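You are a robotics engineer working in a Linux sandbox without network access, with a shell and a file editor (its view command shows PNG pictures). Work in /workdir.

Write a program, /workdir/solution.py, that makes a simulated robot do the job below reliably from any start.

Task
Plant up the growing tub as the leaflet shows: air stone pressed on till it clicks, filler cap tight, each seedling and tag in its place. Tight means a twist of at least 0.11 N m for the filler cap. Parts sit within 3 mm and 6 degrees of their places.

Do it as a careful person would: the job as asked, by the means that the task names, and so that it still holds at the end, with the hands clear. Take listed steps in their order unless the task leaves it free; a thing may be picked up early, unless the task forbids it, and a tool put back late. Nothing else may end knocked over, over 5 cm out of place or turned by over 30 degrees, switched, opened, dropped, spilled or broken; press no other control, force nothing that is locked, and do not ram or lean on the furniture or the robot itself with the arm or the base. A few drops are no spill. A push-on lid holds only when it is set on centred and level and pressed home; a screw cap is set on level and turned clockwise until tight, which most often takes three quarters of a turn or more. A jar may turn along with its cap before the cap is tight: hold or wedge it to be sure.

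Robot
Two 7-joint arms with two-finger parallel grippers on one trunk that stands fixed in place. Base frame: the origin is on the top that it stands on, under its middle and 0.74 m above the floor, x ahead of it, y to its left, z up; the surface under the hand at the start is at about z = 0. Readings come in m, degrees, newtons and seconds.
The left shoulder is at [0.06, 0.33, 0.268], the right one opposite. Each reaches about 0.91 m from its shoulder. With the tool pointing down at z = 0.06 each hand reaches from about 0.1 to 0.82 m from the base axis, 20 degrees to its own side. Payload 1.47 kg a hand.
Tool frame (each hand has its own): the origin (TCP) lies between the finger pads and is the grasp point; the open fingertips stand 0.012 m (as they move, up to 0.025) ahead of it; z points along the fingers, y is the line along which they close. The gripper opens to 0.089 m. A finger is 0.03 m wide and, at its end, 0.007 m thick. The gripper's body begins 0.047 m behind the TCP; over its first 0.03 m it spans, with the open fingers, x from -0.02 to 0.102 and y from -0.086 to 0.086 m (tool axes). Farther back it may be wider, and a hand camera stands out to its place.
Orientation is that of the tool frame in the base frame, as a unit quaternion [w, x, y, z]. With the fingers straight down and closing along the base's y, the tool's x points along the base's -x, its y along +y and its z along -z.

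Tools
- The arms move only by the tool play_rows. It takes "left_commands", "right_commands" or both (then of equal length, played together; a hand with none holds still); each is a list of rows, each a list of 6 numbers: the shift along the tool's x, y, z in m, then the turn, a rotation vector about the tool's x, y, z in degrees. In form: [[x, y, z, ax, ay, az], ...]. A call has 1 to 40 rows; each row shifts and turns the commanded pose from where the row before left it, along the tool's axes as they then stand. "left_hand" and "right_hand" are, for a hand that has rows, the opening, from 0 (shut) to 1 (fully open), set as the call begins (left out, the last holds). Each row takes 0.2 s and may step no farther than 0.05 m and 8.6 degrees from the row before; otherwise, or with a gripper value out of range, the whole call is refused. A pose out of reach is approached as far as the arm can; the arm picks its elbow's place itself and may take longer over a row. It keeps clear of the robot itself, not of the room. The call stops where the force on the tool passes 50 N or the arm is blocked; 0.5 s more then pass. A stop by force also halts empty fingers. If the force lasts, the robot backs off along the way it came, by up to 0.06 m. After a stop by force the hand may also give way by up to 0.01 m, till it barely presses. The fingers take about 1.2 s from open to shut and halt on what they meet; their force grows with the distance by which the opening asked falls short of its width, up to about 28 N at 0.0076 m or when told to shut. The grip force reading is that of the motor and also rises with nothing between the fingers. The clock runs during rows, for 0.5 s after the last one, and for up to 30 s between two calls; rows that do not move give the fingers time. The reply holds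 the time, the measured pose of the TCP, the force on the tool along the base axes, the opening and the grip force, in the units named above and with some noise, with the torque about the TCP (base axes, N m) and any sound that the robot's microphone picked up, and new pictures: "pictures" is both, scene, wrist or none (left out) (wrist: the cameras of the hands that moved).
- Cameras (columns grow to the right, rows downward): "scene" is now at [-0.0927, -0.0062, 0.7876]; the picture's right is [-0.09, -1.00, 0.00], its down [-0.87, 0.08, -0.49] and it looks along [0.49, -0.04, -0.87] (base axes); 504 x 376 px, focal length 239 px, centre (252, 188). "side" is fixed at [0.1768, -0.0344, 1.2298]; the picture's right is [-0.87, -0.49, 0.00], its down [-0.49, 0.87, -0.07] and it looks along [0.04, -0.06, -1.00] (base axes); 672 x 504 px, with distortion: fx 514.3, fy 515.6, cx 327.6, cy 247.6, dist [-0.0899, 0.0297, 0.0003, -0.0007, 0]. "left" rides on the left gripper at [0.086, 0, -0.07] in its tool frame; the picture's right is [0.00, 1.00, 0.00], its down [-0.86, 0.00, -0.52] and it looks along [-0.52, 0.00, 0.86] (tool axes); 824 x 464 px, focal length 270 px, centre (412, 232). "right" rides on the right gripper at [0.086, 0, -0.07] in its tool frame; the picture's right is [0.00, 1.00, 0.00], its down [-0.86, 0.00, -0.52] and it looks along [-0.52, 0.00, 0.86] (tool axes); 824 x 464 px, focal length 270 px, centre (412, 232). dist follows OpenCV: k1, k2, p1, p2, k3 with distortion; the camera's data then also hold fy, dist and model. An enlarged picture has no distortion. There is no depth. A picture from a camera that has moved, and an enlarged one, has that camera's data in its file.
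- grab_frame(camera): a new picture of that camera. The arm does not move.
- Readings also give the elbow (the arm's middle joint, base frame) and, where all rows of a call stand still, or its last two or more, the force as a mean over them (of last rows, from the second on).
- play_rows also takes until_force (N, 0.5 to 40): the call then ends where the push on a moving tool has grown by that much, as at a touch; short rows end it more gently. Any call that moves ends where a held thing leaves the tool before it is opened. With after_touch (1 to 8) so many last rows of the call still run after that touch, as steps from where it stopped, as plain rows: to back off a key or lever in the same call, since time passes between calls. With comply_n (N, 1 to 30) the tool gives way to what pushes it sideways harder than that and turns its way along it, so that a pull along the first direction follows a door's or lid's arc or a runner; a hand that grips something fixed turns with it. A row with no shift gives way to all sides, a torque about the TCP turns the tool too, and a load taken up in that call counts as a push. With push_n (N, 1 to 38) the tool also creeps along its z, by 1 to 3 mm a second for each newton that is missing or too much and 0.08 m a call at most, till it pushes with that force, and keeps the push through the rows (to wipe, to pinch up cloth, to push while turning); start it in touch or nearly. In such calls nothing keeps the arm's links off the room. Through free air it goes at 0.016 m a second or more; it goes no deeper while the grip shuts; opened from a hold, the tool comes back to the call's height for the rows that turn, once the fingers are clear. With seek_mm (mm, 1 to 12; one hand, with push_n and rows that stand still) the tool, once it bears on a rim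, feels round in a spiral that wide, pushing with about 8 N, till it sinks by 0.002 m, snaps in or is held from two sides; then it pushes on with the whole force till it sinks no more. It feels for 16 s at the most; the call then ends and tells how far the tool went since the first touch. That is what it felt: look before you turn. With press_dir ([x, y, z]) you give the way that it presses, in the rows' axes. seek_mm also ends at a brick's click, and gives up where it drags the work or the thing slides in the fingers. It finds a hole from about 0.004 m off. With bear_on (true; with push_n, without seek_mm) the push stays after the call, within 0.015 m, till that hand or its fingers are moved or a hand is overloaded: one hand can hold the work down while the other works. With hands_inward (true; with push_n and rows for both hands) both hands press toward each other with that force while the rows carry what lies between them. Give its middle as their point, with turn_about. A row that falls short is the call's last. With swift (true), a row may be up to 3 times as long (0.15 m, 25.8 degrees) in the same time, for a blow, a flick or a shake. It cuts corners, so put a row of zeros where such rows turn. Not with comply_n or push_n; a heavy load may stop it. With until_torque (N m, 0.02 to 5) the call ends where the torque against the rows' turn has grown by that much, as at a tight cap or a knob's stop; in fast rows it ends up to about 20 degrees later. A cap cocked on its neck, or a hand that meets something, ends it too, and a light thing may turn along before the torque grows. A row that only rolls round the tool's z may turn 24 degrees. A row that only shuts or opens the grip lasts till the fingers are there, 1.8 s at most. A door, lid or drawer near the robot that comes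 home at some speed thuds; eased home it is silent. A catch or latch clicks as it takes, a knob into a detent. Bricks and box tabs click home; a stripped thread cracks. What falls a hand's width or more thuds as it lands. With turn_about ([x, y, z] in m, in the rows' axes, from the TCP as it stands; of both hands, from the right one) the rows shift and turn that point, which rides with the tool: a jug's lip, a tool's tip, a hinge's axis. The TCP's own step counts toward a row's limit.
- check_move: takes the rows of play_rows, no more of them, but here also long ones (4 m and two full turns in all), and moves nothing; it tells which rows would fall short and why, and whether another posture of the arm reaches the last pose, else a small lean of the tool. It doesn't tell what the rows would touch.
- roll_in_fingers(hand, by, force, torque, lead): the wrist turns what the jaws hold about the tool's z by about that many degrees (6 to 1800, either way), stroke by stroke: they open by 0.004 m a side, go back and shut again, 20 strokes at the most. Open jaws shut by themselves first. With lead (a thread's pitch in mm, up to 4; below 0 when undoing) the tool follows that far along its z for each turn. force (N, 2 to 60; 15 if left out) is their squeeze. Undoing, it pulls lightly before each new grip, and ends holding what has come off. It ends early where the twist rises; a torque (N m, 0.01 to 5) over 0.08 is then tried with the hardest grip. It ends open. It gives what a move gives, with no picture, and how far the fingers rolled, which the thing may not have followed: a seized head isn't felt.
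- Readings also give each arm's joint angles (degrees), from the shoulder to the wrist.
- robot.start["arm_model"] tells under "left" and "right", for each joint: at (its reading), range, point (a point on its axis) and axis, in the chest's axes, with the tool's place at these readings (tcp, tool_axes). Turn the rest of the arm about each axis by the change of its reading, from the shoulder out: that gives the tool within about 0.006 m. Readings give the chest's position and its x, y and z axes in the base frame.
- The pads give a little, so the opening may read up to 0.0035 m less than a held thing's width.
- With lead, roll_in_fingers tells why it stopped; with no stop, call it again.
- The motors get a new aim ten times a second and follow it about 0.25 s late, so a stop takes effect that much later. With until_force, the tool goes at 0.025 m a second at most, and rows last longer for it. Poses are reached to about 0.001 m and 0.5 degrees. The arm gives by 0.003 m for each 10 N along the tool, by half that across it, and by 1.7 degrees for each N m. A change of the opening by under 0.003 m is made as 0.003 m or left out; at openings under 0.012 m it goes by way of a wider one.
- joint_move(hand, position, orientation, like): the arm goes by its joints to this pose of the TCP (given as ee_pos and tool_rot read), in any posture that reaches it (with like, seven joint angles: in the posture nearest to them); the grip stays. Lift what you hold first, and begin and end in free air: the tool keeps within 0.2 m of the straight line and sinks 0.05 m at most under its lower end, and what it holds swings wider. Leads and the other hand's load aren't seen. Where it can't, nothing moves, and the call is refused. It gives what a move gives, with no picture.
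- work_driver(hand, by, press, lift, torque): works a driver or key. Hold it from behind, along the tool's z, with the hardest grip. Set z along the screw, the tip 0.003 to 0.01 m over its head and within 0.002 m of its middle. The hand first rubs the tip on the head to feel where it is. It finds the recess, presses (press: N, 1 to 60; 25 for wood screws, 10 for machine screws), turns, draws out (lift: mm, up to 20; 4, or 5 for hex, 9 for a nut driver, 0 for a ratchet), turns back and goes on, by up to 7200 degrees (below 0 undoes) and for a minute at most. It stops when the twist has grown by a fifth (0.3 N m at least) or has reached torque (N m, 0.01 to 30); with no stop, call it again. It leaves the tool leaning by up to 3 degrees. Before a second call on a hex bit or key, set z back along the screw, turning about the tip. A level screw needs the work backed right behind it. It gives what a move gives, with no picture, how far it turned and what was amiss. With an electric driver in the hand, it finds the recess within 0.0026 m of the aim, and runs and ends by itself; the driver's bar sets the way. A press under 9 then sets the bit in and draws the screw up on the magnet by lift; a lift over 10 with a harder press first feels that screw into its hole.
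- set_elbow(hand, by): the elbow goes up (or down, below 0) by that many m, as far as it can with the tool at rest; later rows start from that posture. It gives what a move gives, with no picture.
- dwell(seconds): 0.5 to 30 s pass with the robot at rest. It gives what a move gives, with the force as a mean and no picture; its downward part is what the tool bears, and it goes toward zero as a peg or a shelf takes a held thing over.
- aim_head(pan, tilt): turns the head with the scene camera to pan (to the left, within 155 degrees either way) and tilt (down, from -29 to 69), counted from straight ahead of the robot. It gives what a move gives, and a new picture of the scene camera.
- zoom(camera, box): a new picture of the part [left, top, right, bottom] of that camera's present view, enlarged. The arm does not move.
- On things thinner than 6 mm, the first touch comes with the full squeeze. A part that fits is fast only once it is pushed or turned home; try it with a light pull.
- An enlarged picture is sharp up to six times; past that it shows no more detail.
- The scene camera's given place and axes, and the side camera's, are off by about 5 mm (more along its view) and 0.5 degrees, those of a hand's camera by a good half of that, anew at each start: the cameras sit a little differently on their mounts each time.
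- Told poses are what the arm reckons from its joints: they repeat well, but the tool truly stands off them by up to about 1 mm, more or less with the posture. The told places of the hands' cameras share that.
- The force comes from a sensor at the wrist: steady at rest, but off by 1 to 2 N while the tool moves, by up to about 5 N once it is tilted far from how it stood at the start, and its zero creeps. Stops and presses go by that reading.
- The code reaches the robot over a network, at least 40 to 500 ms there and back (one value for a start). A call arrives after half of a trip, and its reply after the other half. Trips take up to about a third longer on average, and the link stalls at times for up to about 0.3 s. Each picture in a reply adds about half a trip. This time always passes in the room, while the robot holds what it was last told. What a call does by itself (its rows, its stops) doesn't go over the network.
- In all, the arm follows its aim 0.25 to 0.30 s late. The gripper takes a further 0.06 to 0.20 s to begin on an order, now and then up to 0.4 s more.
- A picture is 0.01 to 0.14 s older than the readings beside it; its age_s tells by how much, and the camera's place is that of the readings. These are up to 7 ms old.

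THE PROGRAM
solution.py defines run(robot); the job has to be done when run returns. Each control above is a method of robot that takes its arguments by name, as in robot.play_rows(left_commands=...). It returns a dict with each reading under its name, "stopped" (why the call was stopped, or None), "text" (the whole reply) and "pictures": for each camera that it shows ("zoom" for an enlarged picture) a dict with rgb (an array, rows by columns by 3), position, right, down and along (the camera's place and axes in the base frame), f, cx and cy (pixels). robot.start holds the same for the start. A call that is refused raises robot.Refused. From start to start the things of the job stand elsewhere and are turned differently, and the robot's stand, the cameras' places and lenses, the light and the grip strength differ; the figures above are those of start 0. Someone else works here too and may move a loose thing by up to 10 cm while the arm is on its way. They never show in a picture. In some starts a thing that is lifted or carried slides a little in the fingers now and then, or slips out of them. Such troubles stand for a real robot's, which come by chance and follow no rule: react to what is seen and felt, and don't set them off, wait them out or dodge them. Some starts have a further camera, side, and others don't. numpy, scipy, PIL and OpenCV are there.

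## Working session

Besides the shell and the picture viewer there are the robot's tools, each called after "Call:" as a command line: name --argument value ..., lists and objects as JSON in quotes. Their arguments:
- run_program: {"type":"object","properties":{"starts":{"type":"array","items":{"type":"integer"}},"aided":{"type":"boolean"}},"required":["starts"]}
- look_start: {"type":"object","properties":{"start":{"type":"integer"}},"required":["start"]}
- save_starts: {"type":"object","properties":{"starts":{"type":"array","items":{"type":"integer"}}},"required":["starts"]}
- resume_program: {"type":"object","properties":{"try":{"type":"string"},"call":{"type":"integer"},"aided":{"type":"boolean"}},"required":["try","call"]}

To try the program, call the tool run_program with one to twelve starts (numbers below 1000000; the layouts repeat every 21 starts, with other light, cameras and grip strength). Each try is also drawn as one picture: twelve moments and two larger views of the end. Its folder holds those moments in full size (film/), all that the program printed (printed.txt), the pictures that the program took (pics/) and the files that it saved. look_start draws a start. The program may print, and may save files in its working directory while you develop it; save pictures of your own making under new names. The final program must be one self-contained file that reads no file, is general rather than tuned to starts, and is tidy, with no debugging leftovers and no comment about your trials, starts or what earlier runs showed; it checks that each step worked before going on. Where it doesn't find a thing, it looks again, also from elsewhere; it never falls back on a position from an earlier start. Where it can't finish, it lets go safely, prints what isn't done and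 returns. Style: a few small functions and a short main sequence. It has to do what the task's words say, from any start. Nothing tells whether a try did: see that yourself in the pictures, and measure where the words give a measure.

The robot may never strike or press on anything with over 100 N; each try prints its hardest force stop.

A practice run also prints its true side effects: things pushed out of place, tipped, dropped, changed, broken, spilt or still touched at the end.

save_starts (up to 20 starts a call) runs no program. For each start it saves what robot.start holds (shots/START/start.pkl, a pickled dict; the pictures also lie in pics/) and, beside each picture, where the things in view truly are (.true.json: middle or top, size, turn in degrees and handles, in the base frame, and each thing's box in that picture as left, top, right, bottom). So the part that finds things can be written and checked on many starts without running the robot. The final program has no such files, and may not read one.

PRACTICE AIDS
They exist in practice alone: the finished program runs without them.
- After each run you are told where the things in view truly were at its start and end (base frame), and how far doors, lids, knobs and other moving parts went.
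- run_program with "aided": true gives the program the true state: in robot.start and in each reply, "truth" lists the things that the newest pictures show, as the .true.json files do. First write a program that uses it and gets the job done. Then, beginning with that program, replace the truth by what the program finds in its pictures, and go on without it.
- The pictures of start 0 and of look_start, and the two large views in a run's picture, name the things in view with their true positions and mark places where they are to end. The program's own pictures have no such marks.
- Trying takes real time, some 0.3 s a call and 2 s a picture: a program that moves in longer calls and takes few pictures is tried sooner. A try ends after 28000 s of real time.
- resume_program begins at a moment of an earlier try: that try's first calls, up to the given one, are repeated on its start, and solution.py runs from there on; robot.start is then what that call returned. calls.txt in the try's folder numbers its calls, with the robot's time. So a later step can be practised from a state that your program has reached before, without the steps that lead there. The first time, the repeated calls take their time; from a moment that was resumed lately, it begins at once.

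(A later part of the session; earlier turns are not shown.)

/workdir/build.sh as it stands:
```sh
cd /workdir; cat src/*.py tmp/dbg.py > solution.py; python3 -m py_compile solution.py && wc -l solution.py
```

Call:
run_program --starts '[0,2,4,11,13,6]' --aided true

```text
start 0: the program ran to its end; ended at 43 s after 14 calls; force stops 0; side effects: none; picture: runs/017_start0/film.png
truly, at the start (base frame, m): growing tub middle [0.328, -0.049, 0.043], turned -99.0 degrees; tub lid middle [0.361, 0.358, 0.02], turned -96.0 degrees; green basil seedling middle [0.132, -0.205, 0.039], turned -134.0 degrees; control tag middle [0.458, -0.385, 0.046], turned -88.0 degrees; net pot middle [0.322, -0.328, 0.018], turned -133.0 degrees; green basil seedling middle [0.314, -0.457, 0.039], turned 106.0 degrees; experiment tag middle [0.454, -0.289, 0.046], turned -88.0 degrees; net pot middle [0.406, -0.521, 0.018], turned -78.0 degrees; purple basil seedling middle [0.527, -0.29, 0.039], turned 132.0 degrees; control tag middle [0.456, -0.337, 0.046], turned -88.0 degrees; net pot middle [0.584, -0.404, 0.018], turned 109.0 degrees; purple basil seedling middle [0.217, -0.289, 0.039], turned -162.0 degrees; experiment tag middle [0.46, -0.433, 0.046], turned -88.0 degrees; air stone middle [0.124, 0.02, 0.015], turned 170.0 degrees; filler cap middle [0.213, 0.353, 0.009], turned -175.0 degrees; tub leaflet middle [0.593, -0.021, 0.133], turned -93.0 degrees
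truly, at the end (base frame, m): growing tub middle [0.328, -0.049, 0.043], turned -99.0 degrees; tub lid middle [0.361, 0.358, 0.02], turned -96.0 degrees; net pot middle [0.138, -0.503, 0.018], turned -137.0 degrees; green basil seedling middle [0.132, -0.205, 0.039], turned -134.0 degrees; control tag middle [0.458, -0.385, 0.046], turned -88.0 degrees; net pot middle [0.322, -0.328, 0.018], turned -133.0 degrees; green basil seedling middle [0.314, -0.457, 0.039], turned 106.0 degrees; experiment tag middle [0.454, -0.289, 0.046], turned -88.0 degrees; net pot middle [0.406, -0.521, 0.018], turned -78.0 degrees; purple basil seedling middle [0.527, -0.29, 0.039], turned 132.0 degrees; control tag middle [0.456, -0.337, 0.046], turned -88.0 degrees; net pot middle [0.584, -0.404, 0.018], turned 109.0 degrees; purple basil seedling middle [0.217, -0.289, 0.039], turned -162.0 degrees; experiment tag middle [0.46, -0.433, 0.046], turned -88.0 degrees; air stone middle [0.124, 0.02, 0.015], turned 170.0 degrees; filler cap middle [0.213, 0.353, 0.009], turned -175.0 degrees
calls 15 t 42.8 real 57

start 2: the program ran to its end; ended at 47 s after 14 calls; force stops 0; side effects: none; picture: runs/017_start2/film.png
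truly, at the start (base frame, m): growing tub middle [0.332, 0.065, 0.043], turned -171.0 degrees; tub lid middle [0.414, 0.385, 0.02], turned -178.0 degrees; net pot middle [0.193, -0.115, 0.018], turned 179.0 degrees; green basil seedling middle [0.264, -0.385, 0.039], turned 26.0 degrees; control tag middle [0.455, -0.374, 0.046], turned -90.0 degrees; net pot middle [0.357, -0.243, 0.018], turned 84.0 degrees; green basil seedling middle [0.334, -0.163, 0.039], turned -154.0 degrees; experiment tag middle [0.455, -0.278, 0.046], turned -90.0 degrees; net pot middle [0.176, -0.354, 0.018], turned 7.0 degrees; purple basil seedling middle [0.397, -0.318, 0.039], turned -28.0 degrees; control tag middle [0.455, -0.326, 0.046], turned -90.0 degrees; net pot middle [0.162, -0.231, 0.018], turned -148.0 degrees; purple basil seedling middle [0.633, -0.319, 0.039], turned 118.0 degrees; experiment tag middle [0.455, -0.422, 0.046], turned -90.0 degrees; air stone middle [0.255, 0.253, 0.015], turned 107.0 degrees; filler cap middle [0.165, 0.256, 0.009], turned -153.0 degrees
truly, at the end (base frame, m): growing tub middle [0.332, 0.065, 0.043], turned -171.0 degrees; tub lid middle [0.414, 0.385, 0.02], turned -178.0 degrees; net pot middle [0.193, -0.115, 0.018], turned 179.0 degrees; green basil seedling middle [0.264, -0.385, 0.039], turned 26.0 degrees; control tag middle [0.455, -0.374, 0.046], turned -90.0 degrees; net pot middle [0.357, -0.243, 0.018], turned 84.0 degrees; green basil seedling middle [0.334, -0.163, 0.039], turned -154.0 degrees; experiment tag middle [0.455, -0.278, 0.046], turned -90.0 degrees; net pot middle [0.176, -0.354, 0.018], turned 7.0 degrees; purple basil seedling middle [0.397, -0.318, 0.039], turned -28.0 degrees; control tag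 middle [0.455, -0.326, 0.046], turned -90.0 degrees; net pot middle [0.162, -0.231, 0.018], turned -148.0 degrees; purple basil seedling middle [0.633, -0.319, 0.039], turned 118.0 degrees; experiment tag middle [0.455, -0.422, 0.046], turned -90.0 degrees; air stone middle [0.255, 0.253, 0.015], turned 107.0 degrees; filler cap middle [0.165, 0.256, 0.009], turned -153.0 degrees
calls 15 t 47.1 real 66

start 4: the program ran to its end; ended at 33 s after 14 calls; force stops 0; side effects: none; picture: runs/017_start4/film.png
truly, at the start (base frame, m): growing tub middle [0.288, 0.142, 0.043], turned -96.0 degrees; tub lid middle [0.494, 0.447, 0.02], turned -19.0 degrees; net pot middle [0.549, -0.236, 0.018], turned -111.0 degrees; green basil seedling middle [0.332, -0.187, 0.039], turned -87.0 degrees; control tag middle [0.457, -0.273, 0.046], turned -94.0 degrees; net pot middle [0.183, -0.147, 0.018], turned 15.0 degrees; green basil seedling middle [0.618, -0.328, 0.039], turned 73.0 degrees; experiment tag middle [0.464, -0.178, 0.046], turned -94.0 degrees; net pot middle [0.063, -0.223, 0.018], turned -167.0 degrees; purple basil seedling middle [0.135, 0.023, 0.039], turned 82.0 degrees; control tag middle [0.46, -0.225, 0.046], turned -94.0 degrees; net pot middle [0.292, -0.387, 0.018], turned 107.0 degrees; purple basil seedling middle [0.332, -0.279, 0.039], turned -125.0 degrees; experiment tag middle [0.453, -0.321, 0.046], turned -94.0 degrees; air stone middle [0.438, 0.196, 0.015], turned -171.0 degrees; filler cap middle [0.279, 0.524, 0.009], turned -128.0 degrees
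truly, at the end (base frame, m): growing tub middle [0.288, 0.142, 0.043], turned -96.0 degrees; tub lid middle [0.494, 0.447, 0.02], turned -19.0 degrees; net pot middle [0.549, -0.236, 0.018], turned -111.0 degrees; green basil seedling middle [0.332, -0.187, 0.039], turned -87.0 degrees; control tag middle [0.457, -0.273, 0.046], turned -94.0 degrees; net pot middle [0.183, -0.147, 0.018], turned 15.0 degrees; green basil seedling middle [0.618, -0.328, 0.039], turned 73.0 degrees; experiment tag middle [0.464, -0.178, 0.046], turned -94.0 degrees; net pot middle [0.063, -0.223, 0.018], turned -167.0 degrees; purple basil seedling middle [0.135, 0.023, 0.039], turned 82.0 degrees; control tag middle [0.46, -0.225, 0.046], turned -94.0 degrees; net pot middle [0.292, -0.387, 0.018], turned 107.0 degrees; purple basil seedling middle [0.332, -0.279, 0.039], turned -125.0 degrees; experiment tag middle [0.453, -0.321, 0.046], turned -94.0 degrees; air stone middle [0.438, 0.196, 0.015], turned -171.0 degrees; filler cap middle [0.279, 0.524, 0.009], turned -128.0 degrees
calls 15 t 33.1 real 56

start 11: the program ran to its end; ended at 44 s after 14 calls; force stops 0; side effects: none; picture: runs/017_start11/film.png
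truly, at the start (base frame, m): growing tub middle [0.289, -0.289, 0.043], turned -88.0 degrees; tub lid middle [0.43, 0.082, 0.02], turned -153.0 degrees; net pot middle [0.263, -0.561, 0.018], turned 103.0 degrees; green basil seedling middle [0.309, -0.49, 0.039], turned -52.0 degrees; control tag middle [0.428, -0.674, 0.046], turned -96.0 degrees; net pot middle [0.523, -0.646, 0.018], turned 141.0 degrees; green basil seedling middle [0.293, -0.762, 0.039], turned 82.0 degrees; experiment tag middle [0.438, -0.578, 0.046], turned -96.0 degrees; net pot middle [0.095, -0.534, 0.018], turned -78.0 degrees; purple basil seedling middle [0.347, -0.583, 0.039], turned -118.0 degrees; control tag middle [0.433, -0.626, 0.046], turned -96.0 degrees; net pot middle [0.529, -0.735, 0.018], turned 17.0 degrees; purple basil seedling middle [0.449, -0.22, 0.039], turned 136.0 degrees; experiment tag middle [0.424, -0.721, 0.046], turned -96.0 degrees; air stone middle [0.171, -0.081, 0.015], turned -177.0 degrees; filler cap middle [0.169, 0.007, 0.009], turned -34.0 degrees
truly, at the end (base frame, m): growing tub middle [0.289, -0.289, 0.043], turned -88.0 degrees; tub lid middle [0.43, 0.082, 0.02], turned -153.0 degrees; net pot middle [0.263, -0.561, 0.018], turned 103.0 degrees; green basil seedling middle [0.309, -0.49, 0.039], turned -52.0 degrees; control tag middle [0.428, -0.674, 0.046], turned -96.0 degrees; net pot middle [0.523, -0.646, 0.018], turned 141.0 degrees; green basil seedling middle [0.293, -0.762, 0.039], turned 82.0 degrees; experiment tag middle [0.438, -0.578, 0.046], turned -96.0 degrees; net pot middle [0.095, -0.534, 0.018], turned -78.0 degrees; purple basil seedling middle [0.347, -0.583, 0.039], turned -118.0 degrees; control tag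 middle [0.433, -0.626, 0.046], turned -96.0 degrees; net pot middle [0.529, -0.735, 0.018], turned 17.0 degrees; purple basil seedling middle [0.449, -0.22, 0.039], turned 136.0 degrees; experiment tag middle [0.424, -0.721, 0.046], turned -96.0 degrees; air stone middle [0.171, -0.081, 0.015], turned -177.0 degrees; filler cap middle [0.169, 0.007, 0.009], turned -34.0 degrees
calls 15 t 44.2 real 68

start 13: the program ran to its end; ended at 43 s after 14 calls; force stops 0; side effects: none; picture: runs/017_start13/film.png
truly, at the start (base frame, m): growing tub middle [0.308, -0.01, 0.043], turned -90.0 degrees; tub lid middle [0.345, 0.363, 0.02], turned -4.0 degrees; net pot middle [0.148, -0.109, 0.018], turned 145.0 degrees; green basil seedling middle [0.375, -0.295, 0.039], turned -10.0 degrees; control tag middle [0.528, -0.386, 0.046], turned -91.0 degrees; net pot middle [0.182, -0.248, 0.018], turned -167.0 degrees; green basil seedling middle [0.179, -0.468, 0.039], turned 80.0 degrees; experiment tag middle [0.53, -0.29, 0.046], turned -91.0 degrees; net pot middle [0.375, -0.475, 0.018], turned -72.0 degrees; purple basil seedling middle [0.25, -0.422, 0.039], turned -159.0 degrees; control tag middle [0.529, -0.338, 0.046], turned -91.0 degrees; net pot middle [0.282, -0.232, 0.018], turned -94.0 degrees; purple basil seedling middle [0.3, -0.329, 0.039], turned -133.0 degrees; experiment tag middle [0.527, -0.434, 0.046], turned -91.0 degrees; air stone middle [0.229, 0.219, 0.015], turned 76.0 degrees; filler cap middle [0.344, 0.218, 0.009], turned 23.0 degrees
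truly, at the end (base frame, m): growing tub middle [0.308, -0.01, 0.043], turned -90.0 degrees; tub lid middle [0.345, 0.363, 0.02], turned -4.0 degrees; net pot middle [0.148, -0.109, 0.018], turned 145.0 degrees; green basil seedling middle [0.375, -0.295, 0.039], turned -10.0 degrees; control tag middle [0.528, -0.386, 0.046], turned -91.0 degrees; net pot middle [0.182, -0.248, 0.018], turned -167.0 degrees; green basil seedling middle [0.179, -0.468, 0.039], turned 80.0 degrees; experiment tag middle [0.53, -0.29, 0.046], turned -91.0 degrees; net pot middle [0.375, -0.475, 0.018], turned -72.0 degrees; purple basil seedling middle [0.25, -0.422, 0.039], turned -159.0 degrees; control tag middle [0.529, -0.338, 0.046], turned -91.0 degrees; net pot middle [0.282, -0.232, 0.018], turned -94.0 degrees; purple basil seedling middle [0.3, -0.329, 0.039], turned -133.0 degrees; experiment tag middle [0.527, -0.434, 0.046], turned -91.0 degrees; air stone middle [0.229, 0.219, 0.015], turned 76.0 degrees; filler cap middle [0.344, 0.218, 0.009], turned 23.0 degrees
calls 15 t 43.2 real 63

start 6: the program ran to its end; ended at 38 s after 14 calls; force stops 0; side effects: none; picture: runs/017_start6/film.png
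truly, at the start (base frame, m): growing tub middle [0.357, 0.061, 0.043], turned 92.0 degrees; tub lid middle [0.396, 0.435, 0.02], turned 170.0 degrees; net pot middle [0.539, -0.252, 0.018], turned -154.0 degrees; green basil seedling middle [0.144, -0.048, 0.039], turned 175.0 degrees; control tag middle [0.455, -0.274, 0.046], turned -90.0 degrees; net pot middle [0.181, -0.164, 0.018], turned 91.0 degrees; green basil seedling middle [0.285, -0.211, 0.039], turned 65.0 degrees; experiment tag middle [0.455, -0.178, 0.046], turned -90.0 degrees; net pot middle [0.338, -0.304, 0.018], turned 46.0 degrees; purple basil seedling middle [0.238, -0.276, 0.039], turned -18.0 degrees; control tag middle [0.455, -0.226, 0.046], turned -90.0 degrees; net pot middle [0.052, -0.198, 0.018], turned -6.0 degrees; purple basil seedling middle [0.237, -0.347, 0.039], turned -67.0 degrees; experiment tag middle [0.455, -0.322, 0.046], turned -90.0 degrees; air stone middle [0.132, 0.407, 0.015], turned -145.0 degrees; filler cap middle [0.156, 0.215, 0.009], turned 18.0 degrees
truly, at the end (base frame, m): growing tub middle [0.357, 0.061, 0.043], turned 92.0 degrees; tub lid middle [0.396, 0.435, 0.02], turned 170.0 degrees; net pot middle [0.539, -0.252, 0.018], turned -154.0 degrees; green basil seedling middle [0.144, -0.048, 0.039], turned 175.0 degrees; control tag middle [0.455, -0.274, 0.046], turned -90.0 degrees; net pot middle [0.181, -0.164, 0.018], turned 91.0 degrees; green basil seedling middle [0.285, -0.211, 0.039], turned 65.0 degrees; experiment tag middle [0.455, -0.178, 0.046], turned -90.0 degrees; net pot middle [0.338, -0.304, 0.018], turned 46.0 degrees; purple basil seedling middle [0.238, -0.276, 0.039], turned -18.0 degrees; control tag middle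 [0.455, -0.226, 0.046], turned -90.0 degrees; net pot middle [0.052, -0.198, 0.018], turned -6.0 degrees; purple basil seedling middle [0.237, -0.347, 0.039], turned -67.0 degrees; experiment tag middle [0.455, -0.322, 0.046], turned -90.0 degrees; air stone middle [0.132, 0.407, 0.015], turned -145.0 degrees; filler cap middle [0.156, 0.215, 0.009], turned 18.0 degrees
calls 15 t 37.4 real 63
```

```bash
cd /workdir; rm -rf runs/017_*; sh build.sh; grep -c "def regroup" solution.py; grep -c "^def run" solution.py
```

```text
985 solution.py
1
2
```

```bash
cd /workdir && ls && wc -l src/*.py tmp/dbg.py && cat build.sh && cat src/a_head.py src/b_kinds.py
```

```text
__pycache__
build.sh
pics
runs
shots
solution.py
src
start0
tmp
  105 src/a_head.py
   82 src/b_kinds.py
  139 src/c_arm.py
  144 src/d_view.py
  105 src/e_room.py
  100 src/f_plan.py
  103 src/g_find.py
  161 src/h_steps.py
   46 tmp/dbg.py
  985 total
cd /workdir; cat src/*.py tmp/dbg.py > solution.py; python3 -m py_compile solution.py && wc -l solution.py
"""Plant up the growing tub: air stone, lid, filler cap, net pots, seedlings and tags.

Lengths are in metres, angles in degrees, and poses are 4 x 4 matrices in the base frame.
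"""
import itertools
from dataclasses import dataclass, replace

import cv2
import numpy as np
from numpy.linalg import inv, norm
from scipy.optimize import least_squares
from scipy.spatial.transform import Rotation


class Setback(Exception):
    """A step did not work out as planned."""


# ---------------------------------------------------------------- geometry

def pose(x=0.0, y=0.0, z=0.0, yaw=0.0, pitch=0.0, roll=0.0):
    T = np.eye(4)
    T[:3, :3] = Rotation.from_euler("ZYX", [yaw, pitch, roll], degrees=True).as_matrix()
    T[:3, 3] = x, y, z
    return T


def moved(T, points):
    return points @ np.swapaxes(T[..., :3, :3], -1, -2) + T[..., None, :3, 3]


def at_height(T, z):
    T = T.copy()
    T[..., 2, 3] = z
    return T


def heading(vector):
    return np.degrees(np.arctan2(vector[..., 1], vector[..., 0]))


def wrapped(angle, period=360):
    return (angle + period / 2) % period - period / 2


def apart(A, B):
    """Distance between two poses, seen from above."""
    return norm(A[:2, 3] - B[:2, 3])


def tilt(T):
    return np.degrees(np.arccos(np.clip(T[2, 2], -1, 1)))


def ring(radius, z, x=0.0, y=0.0, count=40):
    a = np.linspace(0, 2 * np.pi, count, endpoint=False)
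    return np.c_[x + radius * np.cos(a), y + radius * np.sin(a), np.full(count, z)]


def slab(half_x, half_y, *heights, x=0.0, y=0.0):
    corners = itertools.product((x - half_x, x + half_x), (y - half_y, y + half_y), heights)
    return np.array(list(corners))


def block(T, half_x, half_y, top, radius=0.0, x=0.0, y=0.0):
    """An upright obstacle: a rectangle in the frame T, grown by a radius."""
    centre = (T @ pose(x, y))[:3, 3]
    return [centre[0], centre[1], np.radians(heading(T[:3, 0])), half_x, half_y, radius, centre[2] + top]


def clearance(centres, radii, blocks):
    """Least distance from each set of spheres to the blocks."""
    x, y, turn, half_x, half_y, radius, top = np.array(blocks, np.float32).T
    c = centres.astype(np.float32)[..., None]
    dx, dy = c[..., 0, :] - x, c[..., 1, :] - y
    u = np.abs(dx * np.cos(turn) + dy * np.sin(turn)) - half_x
    v = np.abs(dy * np.cos(turn) - dx * np.sin(turn)) - half_y
    side = np.hypot(u.clip(0), v.clip(0)) + np.maximum(u, v).clip(None, 0) - radius
    above = c[..., 2, :] - top
    distance = np.hypot(side.clip(0), above.clip(0)) + np.maximum(side, above).clip(None, 0)
    return (distance.min(-1) - radii).min(-1)


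def ground_gap(places, blocks):
    """How far each place is from the nearest block, seen from above."""
    return clearance(places[:, None] * [1, 1, 0] - [0, 0, 1], 0, blocks)


def silhouette(points, eye, count):
    """Points spread along the outline of a convex body as seen from above, and their tangents."""
    flat = (points[:, :2] - eye[:2]) / (eye[2] - points[:, 2:])
    corners = points[cv2.convexHull(flat.astype(np.float32), returnPoints=False)[:, 0]]
    sides = np.roll(corners, -1, 0) - corners
    lengths = norm(sides, axis=1)
    way = (np.arange(count) + 0.5) / count * lengths.sum()
    side = np.searchsorted(np.cumsum(lengths), way)
    tangents = sides[side] / lengths[side, None]
    return corners[side] + tangents * (way - (np.cumsum(lengths) - lengths)[side])[:, None], tangents


def rim(shape, width, count=24):
    """Pairs of points just inside and just outside a shape's outline."""
    places, tangents = silhouette(shape, np.array([0, 0, 99]), count)
    outward = width * np.cross(tangents, [0, 0, 1])
    return np.stack([places - outward, places + outward], 1)


# ---------------------------------------------------------------- the parts

@dataclass(eq=False)
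class Kind:
    """What is known of a part, in its own frame (origin under its middle).

    mark: how to spot it from above: hue, height, contrast and the point pairs that show it.
    outlines: convex bodies, each with the hue in which it stands out.
    solids: the arguments of block() that cover it.
    yaws: the turns in which it looks different.
    width, grip_height: where the fingertips take it.
    """
    name: str
    mark: tuple
    outlines: list
    solids: list
    yaws: tuple = (0,)
    width: float = 0.0
    grip_height: float = 0.0

    @property
    def round(self):
        return len(self.yaws) == 1

    @property
    def height(self):
        return max(solid[2] for solid in self.solids)


def turned(*profile):
    return np.vstack([ring(radius, z) for radius, z in profile])


CORNERS = list(itertools.product((1, -1), (1, -1)))
HOLES = [(0.066 * i, 0.043 * j) for i, j in CORNERS]
SLOTS = [(0.122 * i, 0.043 * j) for i, j in CORNERS]
HALF_TURN = tuple(range(0, 180, 4))
FRONT = rim(slab(0.21, 0.025, 0, y=0.017), 0.009, 48)

TUB = Kind("tub", ("blue", 0.07, 0.25, rim(slab(0.147, 0.092, 0), 0.015, 36)),
           [(slab(0.145, 0.09, 0, 0.085), "blue"), (turned((0.0112, 0.006), (0.0112, 0.018)), "pale")],
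           [(0.145, 0.09, 0.003)] + [(0.145, 0.003, 0.085, 0, 0, y) for y in (-0.087, 0.087)]
           + [(0.003, 0.09, 0.085, 0, x, 0) for x in (-0.142, 0.142)], HALF_TURN)
LID = Kind("lid", ("bright", 0.015, 0.3, np.vstack([rim(slab(0.145, 0.09, 0), 0.007, 28)]
                                                   + [rim(ring(0.0223, 0, *hole), -0.007, 4) for hole in HOLES])),
           [(slab(0.145, 0.09, 0.0135), "bright")] + [(ring(0.0223, 0.0135, *hole), "dark") for hole in HOLES],
           [(0.145, 0.09, 0), (0, 0, 0.04, 0.016)], HALF_TURN, 0.032, 0.02)
LEAFLET = Kind("leaflet", ("pale", 0.015, 0.2, FRONT[FRONT[:, 1, 1] < 0.04]),
               [(np.vstack([slab(0.21, 0, 0.004), slab(0.21, 0, 0.264, y=0.15)]), None)],
               [(0.212, 0.095 - y / 2, 1.73 * y + 0.035, 0, 0, 0.095 + y / 2) for y in np.arange(0, 0.15, 0.017)],
               tuple(range(-110, -69, 2)))
HOLDER = Kind("tag holder", ("bright", 0.015, 0.2, rim(slab(0.096, 0.02, 0), 0.006, 32)),
              [(slab(0.096, 0.02, 0.012), "bright")], [(0.096, 0.02, 0.026)], HALF_TURN)
STONE = Kind("air stone", ("blue", 0.015, 0.5, rim(ring(0.0155, 0), 0.007)),
             [(turned((0.0145, 0), (0.0145, 0.028)), "blue")], [(0, 0, 0.03, 0.015)], width=0.0285, grip_height=0.012)
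CAP = Kind("filler cap", ("red", 0.015, 0.6, rim(ring(0.02, 0), 0.006)),
           [(turned((0.0197, 0), (0.0197, 0.018)), "red")], [(0, 0, 0.018, 0.02)], width=0.0396, grip_height=0.005)
POT = Kind("net pot", ("dark", 0.03, 0.6, rim(ring(0.027, 0), 0.007)),
           [(turned((0.0185, 0), (0.026, 0.026), (0.026, 0.036)), "dark")], [(0, 0, 0.036, 0.026)],
           width=0.049, grip_height=0.027)
GREEN, PURPLE = (Kind(f"{colour} seedling", (colour, 0.07, 0.17, rim(ring(0.018, 0), 0.011)),
                      [(turned((0.0145, 0), (0.0175, 0.042)), "dark")], [(0, 0, 0.078, 0.019)],
                      width=0.0336, grip_height=0.029) for colour in ("green", "purple"))
ORANGE, WHITE = (Kind(f"{colour} tag", None, [(slab(0.015, 0.0011, 0.038, 0.068), None)], [(0.015, 0.002, 0.068)],
                      HALF_TURN, 0.0023, 0.048) for colour in ("orange", "white"))


@dataclass(eq=False)
class Thing:
    """A part in the room, placed relative to the thing that carries it."""
    kind: Kind
    offset: np.ndarray
    base: "Thing" = None

    @property
    def pose(self):
        return self.base.pose @ self.offset if self.base else self.offset

    def blocks(self):
        return [block(self.pose, *solid) for solid in self.kind.solids]
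```

```bash
cd /workdir && cat src/c_arm.py src/d_view.py src/e_room.py
```

```text
# ---------------------------------------------------------------- arms

FULL_GAP = 0.089
HOVER = 0.25
TUCKED = ([-35, 0, 125, 0, 90], [-10, 0, 95, 0, 95])
EASY_RANGE = np.array([[-170, -110, -170, 15, -170, -90, -160], [170, 110, 170, 184, 170, 170, 160]])
STILL = [0.0] * 6
HAND_BODY = [(0.045, 0, -0.04, 0.016), (0.086, 0, -0.07, 0.027), (0.068, 0, -0.105, 0.03), (0.04, 0, -0.14, 0.035),
             (0, 0, -0.14, 0.05)]


def tip_length(gap):
    """How far the fingertips stand ahead of the grasp point."""
    return np.sqrt(0.055 ** 2 - (gap / 2 - 0.01) ** 2) - 0.03


def finger_spheres(gap):
    """Rows of x, y, z and radius that cover the fingers, in the tool frame."""
    tip, half = tip_length(gap), gap / 2
    finger = [(x, half + 0.004, tip - 0.004, 0.005) for x in (-0.011, 0, 0.011)]
    finger += [(x, half + 0.007, tip - back, 0.009) for x in (-0.008, 0.008) for back in (0.017, 0.031)]
    finger += [(0, half + 0.008, tip - 0.05, 0.019), (0, half + 0.028, tip - 0.077, 0.026), (0, 0.035, -0.1, 0.042)]
    return np.array(finger + [(x, -y, z, r) for x, y, z, r in finger])


class Arm:
    """One arm: its kinematics, its latest readings and its basic moves."""

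    def __init__(self, robot, side, readings):
        self.robot, self.side, self.readings = robot, side, readings
        model, chest = robot.start["arm_model"][side], np.array(robot.start["chest position"])
        self.zero, self.limits = np.array(model["at"]), np.array(model["range"])
        self.points = np.array(model["point"]) + chest
        self.axes = np.array(model["axis"]) / norm(model["axis"], axis=1)[:, None]
        self.home = pose(*(model["tcp"] + chest))
        self.home[:3, :3] = Rotation.from_matrix(np.array(model["tool_axes"]).T).as_matrix()
        self.foot = pose(*self.points[0, :2])
        self.inward = -np.sign(self.foot[1, 3])
        self.rest = self.read("joint angles")
        self.mount, self.grey = np.zeros(6), np.zeros(3)

    def read(self, name):
        return np.array(self.readings[f"{self.side}_{name}"], float)

    @property
    def tool(self):
        T = pose(*self.read("ee_pos"))
        T[:3, :3] = Rotation.from_quat(np.roll(self.read("tool_rot"), -1)).as_matrix()
        return T

    def forward(self, Q):
        """Tool poses, joint places and joint axes for rows of joint angles."""
        T, places, axes = np.tile(np.eye(4), (len(Q), 1, 1)), [], []
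        for point, axis, angle in zip(self.points, self.axes, np.radians(Q - self.zero).T):
            places.append(T[:, :3, :3] @ point + T[:, :3, 3])
            axes.append(T[:, :3, :3] @ axis)
            T[:, :3, :3] = T[:, :3, :3] @ Rotation.from_rotvec(angle[:, None] * axis).as_matrix()
            T[:, :3, 3] = places[-1] - T[:, :3, :3] @ point
        return T @ self.home, np.stack(places, 1), np.stack(axes, 1)

    def inverse(self, goals, Q):
        """Joint angles near Q for the goal poses, and whether each is reached."""
        for _ in range(25):
            T, places, axes = self.forward(Q)
            turn = Rotation.from_matrix(goals[:, :3, :3] @ T[:, :3, :3].transpose(0, 2, 1)).as_rotvec()
            error = np.hstack([goals[:, :3, 3] - T[:, :3, 3], 0.3 * turn])
            J = np.concatenate([np.cross(axes, T[:, None, :3, 3] - places), 0.3 * axes], 2)
            damped = J.transpose(0, 2, 1) @ J + 1e-4 * np.eye(6)
            step = np.degrees(J @ np.linalg.solve(damped, error[..., None]))[..., 0]
            step /= np.maximum(1, np.abs(step).max(1) / 20)[:, None]
            Q = np.clip(Q + step, self.limits[:, 0] + 3, self.limits[:, 1] - 3)
        return Q, norm(error, axis=1) < 0.001

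    def guess(self, goals, swing):
        """Elbow-up joint angles to start a search from, with the elbow swung aside."""
        bearing = heading(goals[:, :3, 3] - self.foot[:3, 3])
        Q = np.tile([0.0, -30, 0, 140, 0, 70, 0], (len(goals), 1))
        Q[:, 0] = self.axes[0, 2] * bearing + swing
        Q[:, 2] -= swing
        Q[:, 6] = self.axes[0, 2] * wrapped(bearing - heading(goals[:, :3, 0]))
        return Q

    def spheres(self, Q, gap, load=()):
        """Spheres that cover the links, then the hand and a load: centres, radii, count of links."""
        T, joints, _ = self.forward(Q)
        chain = [joints[:, 1], joints[:, 2], joints[:, 3], joints[:, 5], moved(T, np.array([[0, 0, -0.25]]))[:, 0],
                 joints[:, 6]]
        links = [(a + (b - a) * share, radius)
                 for a, b, count, radius in zip(chain, chain[1:], (4, 1, 6, 1, 2), (0.072, 0.064, 0.062, 0.06, 0.055))
                 for share in np.arange(count) / count]
        hand = np.vstack([finger_spheres(gap), HAND_BODY, *load])
        centres = np.concatenate([np.stack([c for c, _ in links], 1), moved(T, hand[:, :3])], 1)
        return centres, np.r_[[r for _, r in links], hand[:, 3]], len(links)

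    def call(self, control, **arguments):
        try:
            reply = getattr(self.robot, control)(**arguments)
        except self.robot.Refused as refusal:
            raise Setback(f"the {self.side} arm refused a move: {refusal}") from refusal
        self.readings.update(reply)
        return reply

    def play(self, rows, gap=None, **options):
        if gap is not None:
            options[f"{self.side}_hand"] = float(np.clip(gap / FULL_GAP, 0, 1))
        return self.call("play_rows", **{f"{self.side}_commands": rows}, **options)

    def slide(self, goal, step=0.04, **options):
        """Move the tool on a straight line."""
        start = self.tool
        shift = goal[:3, 3] - start[:3, 3]
        turn = Rotation.from_matrix(start[:3, :3].T @ goal[:3, :3]).as_rotvec(degrees=True)
        count = int(np.clip(np.ceil(max(norm(shift) / step, norm(turn) / 8)), 1, 39))
        frames = start[:3, :3] @ Rotation.from_rotvec(np.outer(np.arange(count), turn / count), True).as_matrix()
        rows = [[*map(float, R.T @ shift / count), *map(float, turn / count)] for R in frames]
        return self.play(rows + [STILL], **options)

    def lower(self, goal, force=4, gap=None):
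        """Line up over a goal, then sink till it is reached or touched. Returns the height left."""
        self.slide(at_height(goal, self.tool[2, 3]), gap=gap)
        self.slide(goal, 0.01, until_force=force)
        return self.tool[2, 3] - goal[2, 3]

    def rise(self):
        """Go straight up to the height for travelling, gently at first."""
        for height, step in ((min(HOVER, self.tool[2, 3] + 0.03), 0.006), (HOVER, 0.025)):
            if height > self.tool[2, 3] + 0.002:
                self.slide(at_height(self.tool, height), step)

    def swing(self, q):
        """Move by the joints to a posture."""
        T = self.forward(q[None])[0][0]
        quaternion = np.roll(Rotation.from_matrix(T[:3, :3]).as_quat(), 1)
        reply = self.call("joint_move", hand=self.side, position=T[:3, 3].tolist(),
                          orientation=quaternion.tolist(), like=q.tolist())
        if reply["stopped"]:
            raise Setback(f"the {self.side} arm was stopped on its way")


# ---------------------------------------------------------------- pictures

class View:
    """One picture of a hand camera, and how far away the robot itself blocks each pixel."""

    def __init__(self, arm, picture, spheres):
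        self.arm, self.tool = arm, arm.tool
        self.told = pose(*picture["position"])
        self.told[:3, :3] = np.array([picture["right"], picture["down"], picture["along"]]).T
        self.focal, self.centre = picture["f"], np.array([picture["cx"], picture["cy"]]) - 0.5
        height, width = picture["rgb"].shape[:2]
        pixels = np.stack(np.meshgrid(np.arange(1.5, width, 4), np.arange(1.5, height, 4)), -1)
        rays = np.dstack([(pixels - self.centre) / self.focal, np.ones(pixels.shape[:2])])
        centres = moved(inv(self.camera()), spheres[:, :3])
        along = rays / norm(rays, axis=2, keepdims=True) @ centres.T
        pierced = ((centres ** 2).sum(1) - along ** 2 < (spheres[:, 3] + 0.002) ** 2) & (along > 0)
        cover = cv2.resize(np.where(pierced, along, 9).min(2), (width, height), interpolation=cv2.INTER_NEAREST)
        rgb = cv2.GaussianBlur(picture["rgb"].astype(np.float32), (0, 0), 0.8)
        self.layers = np.dstack([np.log(rgb + 8), cover]).astype(np.float32)

    def camera(self, mount=None):
        return self.told @ pose(*(self.arm.mount if mount is None else mount))

    def project(self, points, mount=None):
        camera = self.camera(mount)
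        local = (points - camera[:3, 3]) @ camera[:3, :3]
        return local[..., :2] / local[..., 2:].clip(1e-3) * self.focal + self.centre

    def colours(self, points, nudge=0.0):
        """Log colours, relative to the bench's grey, for a 2-D array of points; NaN where unseen."""
        u, v = np.moveaxis(self.project(points) + nudge, -1, 0).astype(np.float32)
        seen = cv2.remap(self.layers, u, v, cv2.INTER_LINEAR, borderValue=(np.nan,) * 4)
        open_view = seen[..., 3] > norm(points - self.told[:3, 3], axis=-1) - 0.04
        return np.where(open_view[..., None], seen[..., :3] - self.arm.grey, np.nan)


HUES = {
    "bright": lambda r, g, b: (r + g + b) / 3,
    "dark": lambda r, g, b: -(r + g + b) / 3,
    "blue": lambda r, g, b: b - r,
    "pale": lambda r, g, b: r + g - b,
    "red": lambda r, g, b: r - np.maximum(g, b),
    "green": lambda r, g, b: g - np.maximum(r, b),
    "purple": lambda r, g, b: np.minimum(r, b) - g,
}


def hue(name, colours):
    return HUES[name](*np.moveaxis(colours, -1, 0))


def grid(centre, half_x, half_y, z, step=0.003):
    xs, ys = (c + np.arange(-half, half + step / 2, step) for c, half in zip(centre, (half_x, half_y)))
    return np.stack(np.meshgrid(xs, ys, [z], indexing="ij"), -1)[:, :, 0]


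def mosaic(views, points):
    """The colours that the steeper views agree on."""
    layers = []
    for view in views:
        ray = points - view.told[:3, 3]
        steep = np.hypot(ray[..., 0], ray[..., 1]) < -1.2 * ray[..., 2]
        layers.append(np.where(steep[..., None], view.colours(points), np.nan))
    layers = np.sort(layers, axis=0)
    count = np.isfinite(layers).sum(0, keepdims=True)
    return sum(np.take_along_axis(layers, i.clip(0), 0)[0] for i in ((count - 1) // 2, count // 2)) / 2


def candidates(kind, views, centre, half_x, half_y, z, step=0.003):
    """Poses at which the kind's mark shows in an area, best first, with their scores."""
    name, level, contrast, pairs = kind.mark
    points = grid(centre, half_x, half_y, z + level, step)
    image = np.pad(hue(name, mosaic(views, points)).astype(np.float32) / contrast, 90, constant_values=np.nan)
    rows, columns = points.shape[:2]
    best, best_yaw = np.full((rows, columns), -1.0), np.zeros((rows, columns))
    for yaw in kind.yaws:
        total, seen = np.zeros((2, rows, columns), np.float32)
        for pair in np.rint(moved(pose(yaw=yaw), pairs) / step).astype(int) + 90:
            inner, outer = (image[i:i + rows, j:j + columns] for i, j, _ in pair)
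            rise = np.clip(inner - outer, -1, 1)
            total += np.where(np.isfinite(rise), rise, 0)
            seen += np.isfinite(rise)
        score = total / np.maximum(seen, 0.7 * len(pairs))
        best_yaw[score > best] = yaw
        best = np.maximum(best, score)
    best = cv2.GaussianBlur(best, (0, 0), 0.7)
    peaks = np.argwhere((best >= cv2.dilate(best, np.ones((11, 11)))) & (best > 0.25))
    found = [(best[i, j], pose(*points[i, j, :2], z, best_yaw[i, j])) for i, j in peaks]
    return sorted(found, key=lambda entry: -entry[0])


def edges(view, body, name, reach):
    """Find the edges near a body's outline: outline points, pixels found, normals, pixel size."""
    points, tangents = silhouette(body, view.camera()[:3, 3], 120)
    pixel = norm(points - view.told[:3, 3], axis=1).min() / view.focal
    pixels = view.project(points)
    normals = (view.project(points + 1e-4 * tangents) - pixels)[:, ::-1] * [-1, 1]
    normals /= norm(normals, axis=1, keepdims=True) + 1e-12
    span = np.clip(np.ceil(reach / pixel), 2, 60)
    offsets = np.arange(-span - 1.5, span + 1.6, 0.5)
    colours = view.colours(points[:, None], offsets[:, None] * normals[:, None])
    if name is None:
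        slope = norm(colours[:, :-6] - colours[:, 6:], axis=2)
    else:
        slope = hue(name, colours[:, :-6]) - hue(name, colours[:, 6:])
    seen = np.isfinite(slope).all(1)
    slope = slope[seen]
    peak = (slope * (1 - 0.3 * (offsets[3:-3] / span) ** 2)).argmax(1).clip(1, len(offsets) - 8)
    before, at, after = (slope[np.arange(len(slope)), peak + i] for i in (-1, 0, 1))
    shift = offsets[peak + 3] + 0.25 * np.clip((after - before) / np.maximum(2 * at - before - after, 1e-6), -2, 2)
    shift[at < 0.04] = 99
    return points[seen], pixels[seen] + shift[:, None] * normals[seen], normals[seen], pixel


def fit(views, outlines, T, spread, reach=0.008, calibrate=None):
    """Adjust a pose, within its spread, until the outlines lie on the pictures' edges.

    Returns the pose and the share of the outlines that was found.
    With calibrate, the mount of that arm's camera is adjusted as well.
    """
    scale = np.r_[spread, [0.003] * 3 + [0.4] * 3 if calibrate else [0] * 6]
    free, first, x = scale > 0, T, np.zeros(12)
    for reach in reach * np.array([1, 0.6, 0.3, 0.15, 0.1]):
        found = [(view, *edges(view, moved(T, body), name, reach)) for view in views for body, name in outlines]
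        found = [(view, moved(inv(T), points), pixels, normals, max(1, 0.0003 / pixel, reach / pixel / 4))
                 for view, points, pixels, normals, pixel in found]

        def misfit(values):
            x[free] = values * scale[free]
            return np.concatenate([((view.project(moved(first @ pose(*x[:6]), points), x[6:] if calibrate else None)
                                     - pixels) * normals).sum(1) / unit
                                   for view, points, pixels, normals, unit in found])

        def cost(values):
            error = misfit(values)
            return np.r_[np.sign(error) * np.sqrt(np.log1p(error ** 2)), values]

        error = misfit(least_squares(cost, x[free] / scale[free], max_nfev=12).x)
        T = first @ pose(*x[:6])
        if calibrate:
            calibrate.mount = x[6:].copy()
    return T, (np.abs(error) < 1.5).sum() / max(len(error), 30)


# ---------------------------------------------------------------- the room

def bench_end(view):
    """Where the grey bench gives way to the warm floor, on the robot's right."""
    points = grid((0.5, -0.675), 0.2, 0.325, 0, 0.004)
    colours = view.colours(points)
    warmth = np.where(colours.max(2) > np.log(33), -hue("blue", colours), np.nan)
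    fall = np.nan_to_num(np.clip(warmth[:, :-4] - warmth[:, 4:], -0.25, 0.25)).mean(0)
    return points[0, fall.argmax() + 2, 1]


class Room:
    """The arms, the things and the free space between them. One arm works while the other rests."""

    def __init__(self, robot):
        readings = dict(robot.start)
        self.arms = [Arm(robot, side, readings) for side in ("left", "right")]
        self.end = bench_end(self.view(self.arms[1], robot.start["pictures"]["right"]))
        self.fixtures = [block(pose(0, self.end - 0.565), 2, 0.5, 2), block(pose(0.2, self.end - 0.135), 0.07, 0.1, 2),
                         block(pose(-0.08), 0.03, 0, 1, 0.05), block(pose(-0.02), 0.06, 0, 0.08, 0.045),
                         block(pose(0.36, self.end + 1.62), 0.12, 0.5, 0.11),
                         block(pose(0.62, self.end + 1.8), 0.12, 0.5, 0.27)]
        self.fixtures += [block(arm.foot, 0, 0, 0.015, 0.066) for arm in self.arms]
        self.unexplored = [block(pose(0.6), 0.1, 1, 0.27), block(pose(), 2, 2, 0.15)]
        self.things = []

    def other(self, arm):
        return self.arms[arm is self.arms[0]]

    def all(self, *kinds):
        return [thing for thing in self.things if thing.kind in kinds]

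    def blocks(self, without=None):
        standing = [thing for thing in self.things if thing is not without and not (thing.kind is POT and thing.base)]
        return self.fixtures + [solid for thing in standing for solid in thing.blocks()]

    def view(self, arm, picture):
        other = self.other(arm)
        centres, radii, _ = other.spheres(other.read("joint angles")[None], other.read("finger_gap"))
        fingers = finger_spheres(arm.read("finger_gap"))
        columns = [(*a.foot[:2, 3], z, 0.05) for a in self.arms for z in np.arange(0.03, 0.25, 0.05)]
        return View(arm, picture, np.vstack([np.c_[centres[0], radii], columns,
                                             np.c_[moved(arm.tool, fingers[:, :3]), fingers[:, 3]]]))

    def look(self, arm):
        return self.view(arm, arm.call("grab_frame", camera=arm.side)["pictures"][arm.side])

    def margin(self, arm, Q, gap, without=None, load=()):
        """The free space around the arm in each posture."""
        centres, radii, links = arm.spheres(Q, gap, load)
        other = self.other(arm)
        theirs, their_radii, _ = other.spheres(other.rest[None], FULL_GAP)
        between = norm(centres[:, :, None] - theirs[0], axis=-1) - their_radii - radii[:, None]
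        columns = [block(arm.foot, 0, 0, 0.34, 0.056), block(other.foot, 0, 0, 0.25, 0.052)]
        own = clearance(centres[:, links:], radii[links:], columns)
        around = clearance(centres, radii, self.blocks(without) + self.unexplored)
        margin = np.minimum.reduce([around, between.min((1, 2)) - 0.06, own])
        return np.where((centres[..., 2] - radii).min(1) > -0.002, margin, -1)

    def travel(self, arm, goal, without=None, load=()):
        """Go to a posture by a free way, drawing the hand in between if need be."""
        self.rest(self.other(arm))
        start, gap = arm.read("joint angles"), arm.read("finger_gap")
        vias = [np.r_[turn, tuck, roll] for tuck in (*TUCKED, start[1:6], goal[1:6])
                for turn in (start[0], goal[0], 25) for roll in (start[6], goal[6])]
        needed = min(self.margin(arm, np.array([start, goal]), gap, without, load).min(), 0.015) - 0.004
        best, best_route = -1, None
        for route in (list(stops) for count in range(3) for stops in itertools.permutations(vias, count)):
            way = np.vstack([np.linspace(a, b, 24) for a, b in zip([start] + route, route + [goal])])
            margin = self.margin(arm, way, gap, without, load).min()
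            if margin > best + 0.001:
                best, best_route = margin, route
            if best > needed:
                break
        if best < min(needed, -0.004):
            raise Setback(f"there is no free way for the {arm.side} arm")
        for posture in best_route + [goal]:
            arm.swing(posture)

    def rest(self, arm):
        if np.abs(arm.read("joint angles") - arm.rest).max() > 5:
            self.travel(arm, arm.rest)

    def lookouts(self, arm, bearings):
        """High postures that look down on the bench at these bearings, counted inward."""
        postures = []
        for bearing in bearings:
            goals = np.array([arm.foot @ pose(yaw=bearing * arm.inward) @ pose(reach, 0, 0.43, 0, -lean, 180)
                              for reach, lean in ((0.38, 20), (0.42, 10), (0.46, 0))])
            Q, reached = arm.inverse(goals, arm.guess(goals, 0))
            postures += list(Q[reached & (self.margin(arm, Q, FULL_GAP) > 0.01)][:1])
        return postures

    def make_way(self):
        """Raise both hands and give each arm a resting place at its own side."""
        for arm in self.arms:
            raised = arm.tool
            raised[1:3, 3] = np.maximum(raised[1:3, 3], [self.end + 0.1, 0.38])
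            arm.slide(raised)
            arm.rest = arm.read("joint angles")
        for arm in self.arms:
            arm.rest = self.lookouts(arm, range(-50, 30, 10))[0]
            self.rest(arm)
```

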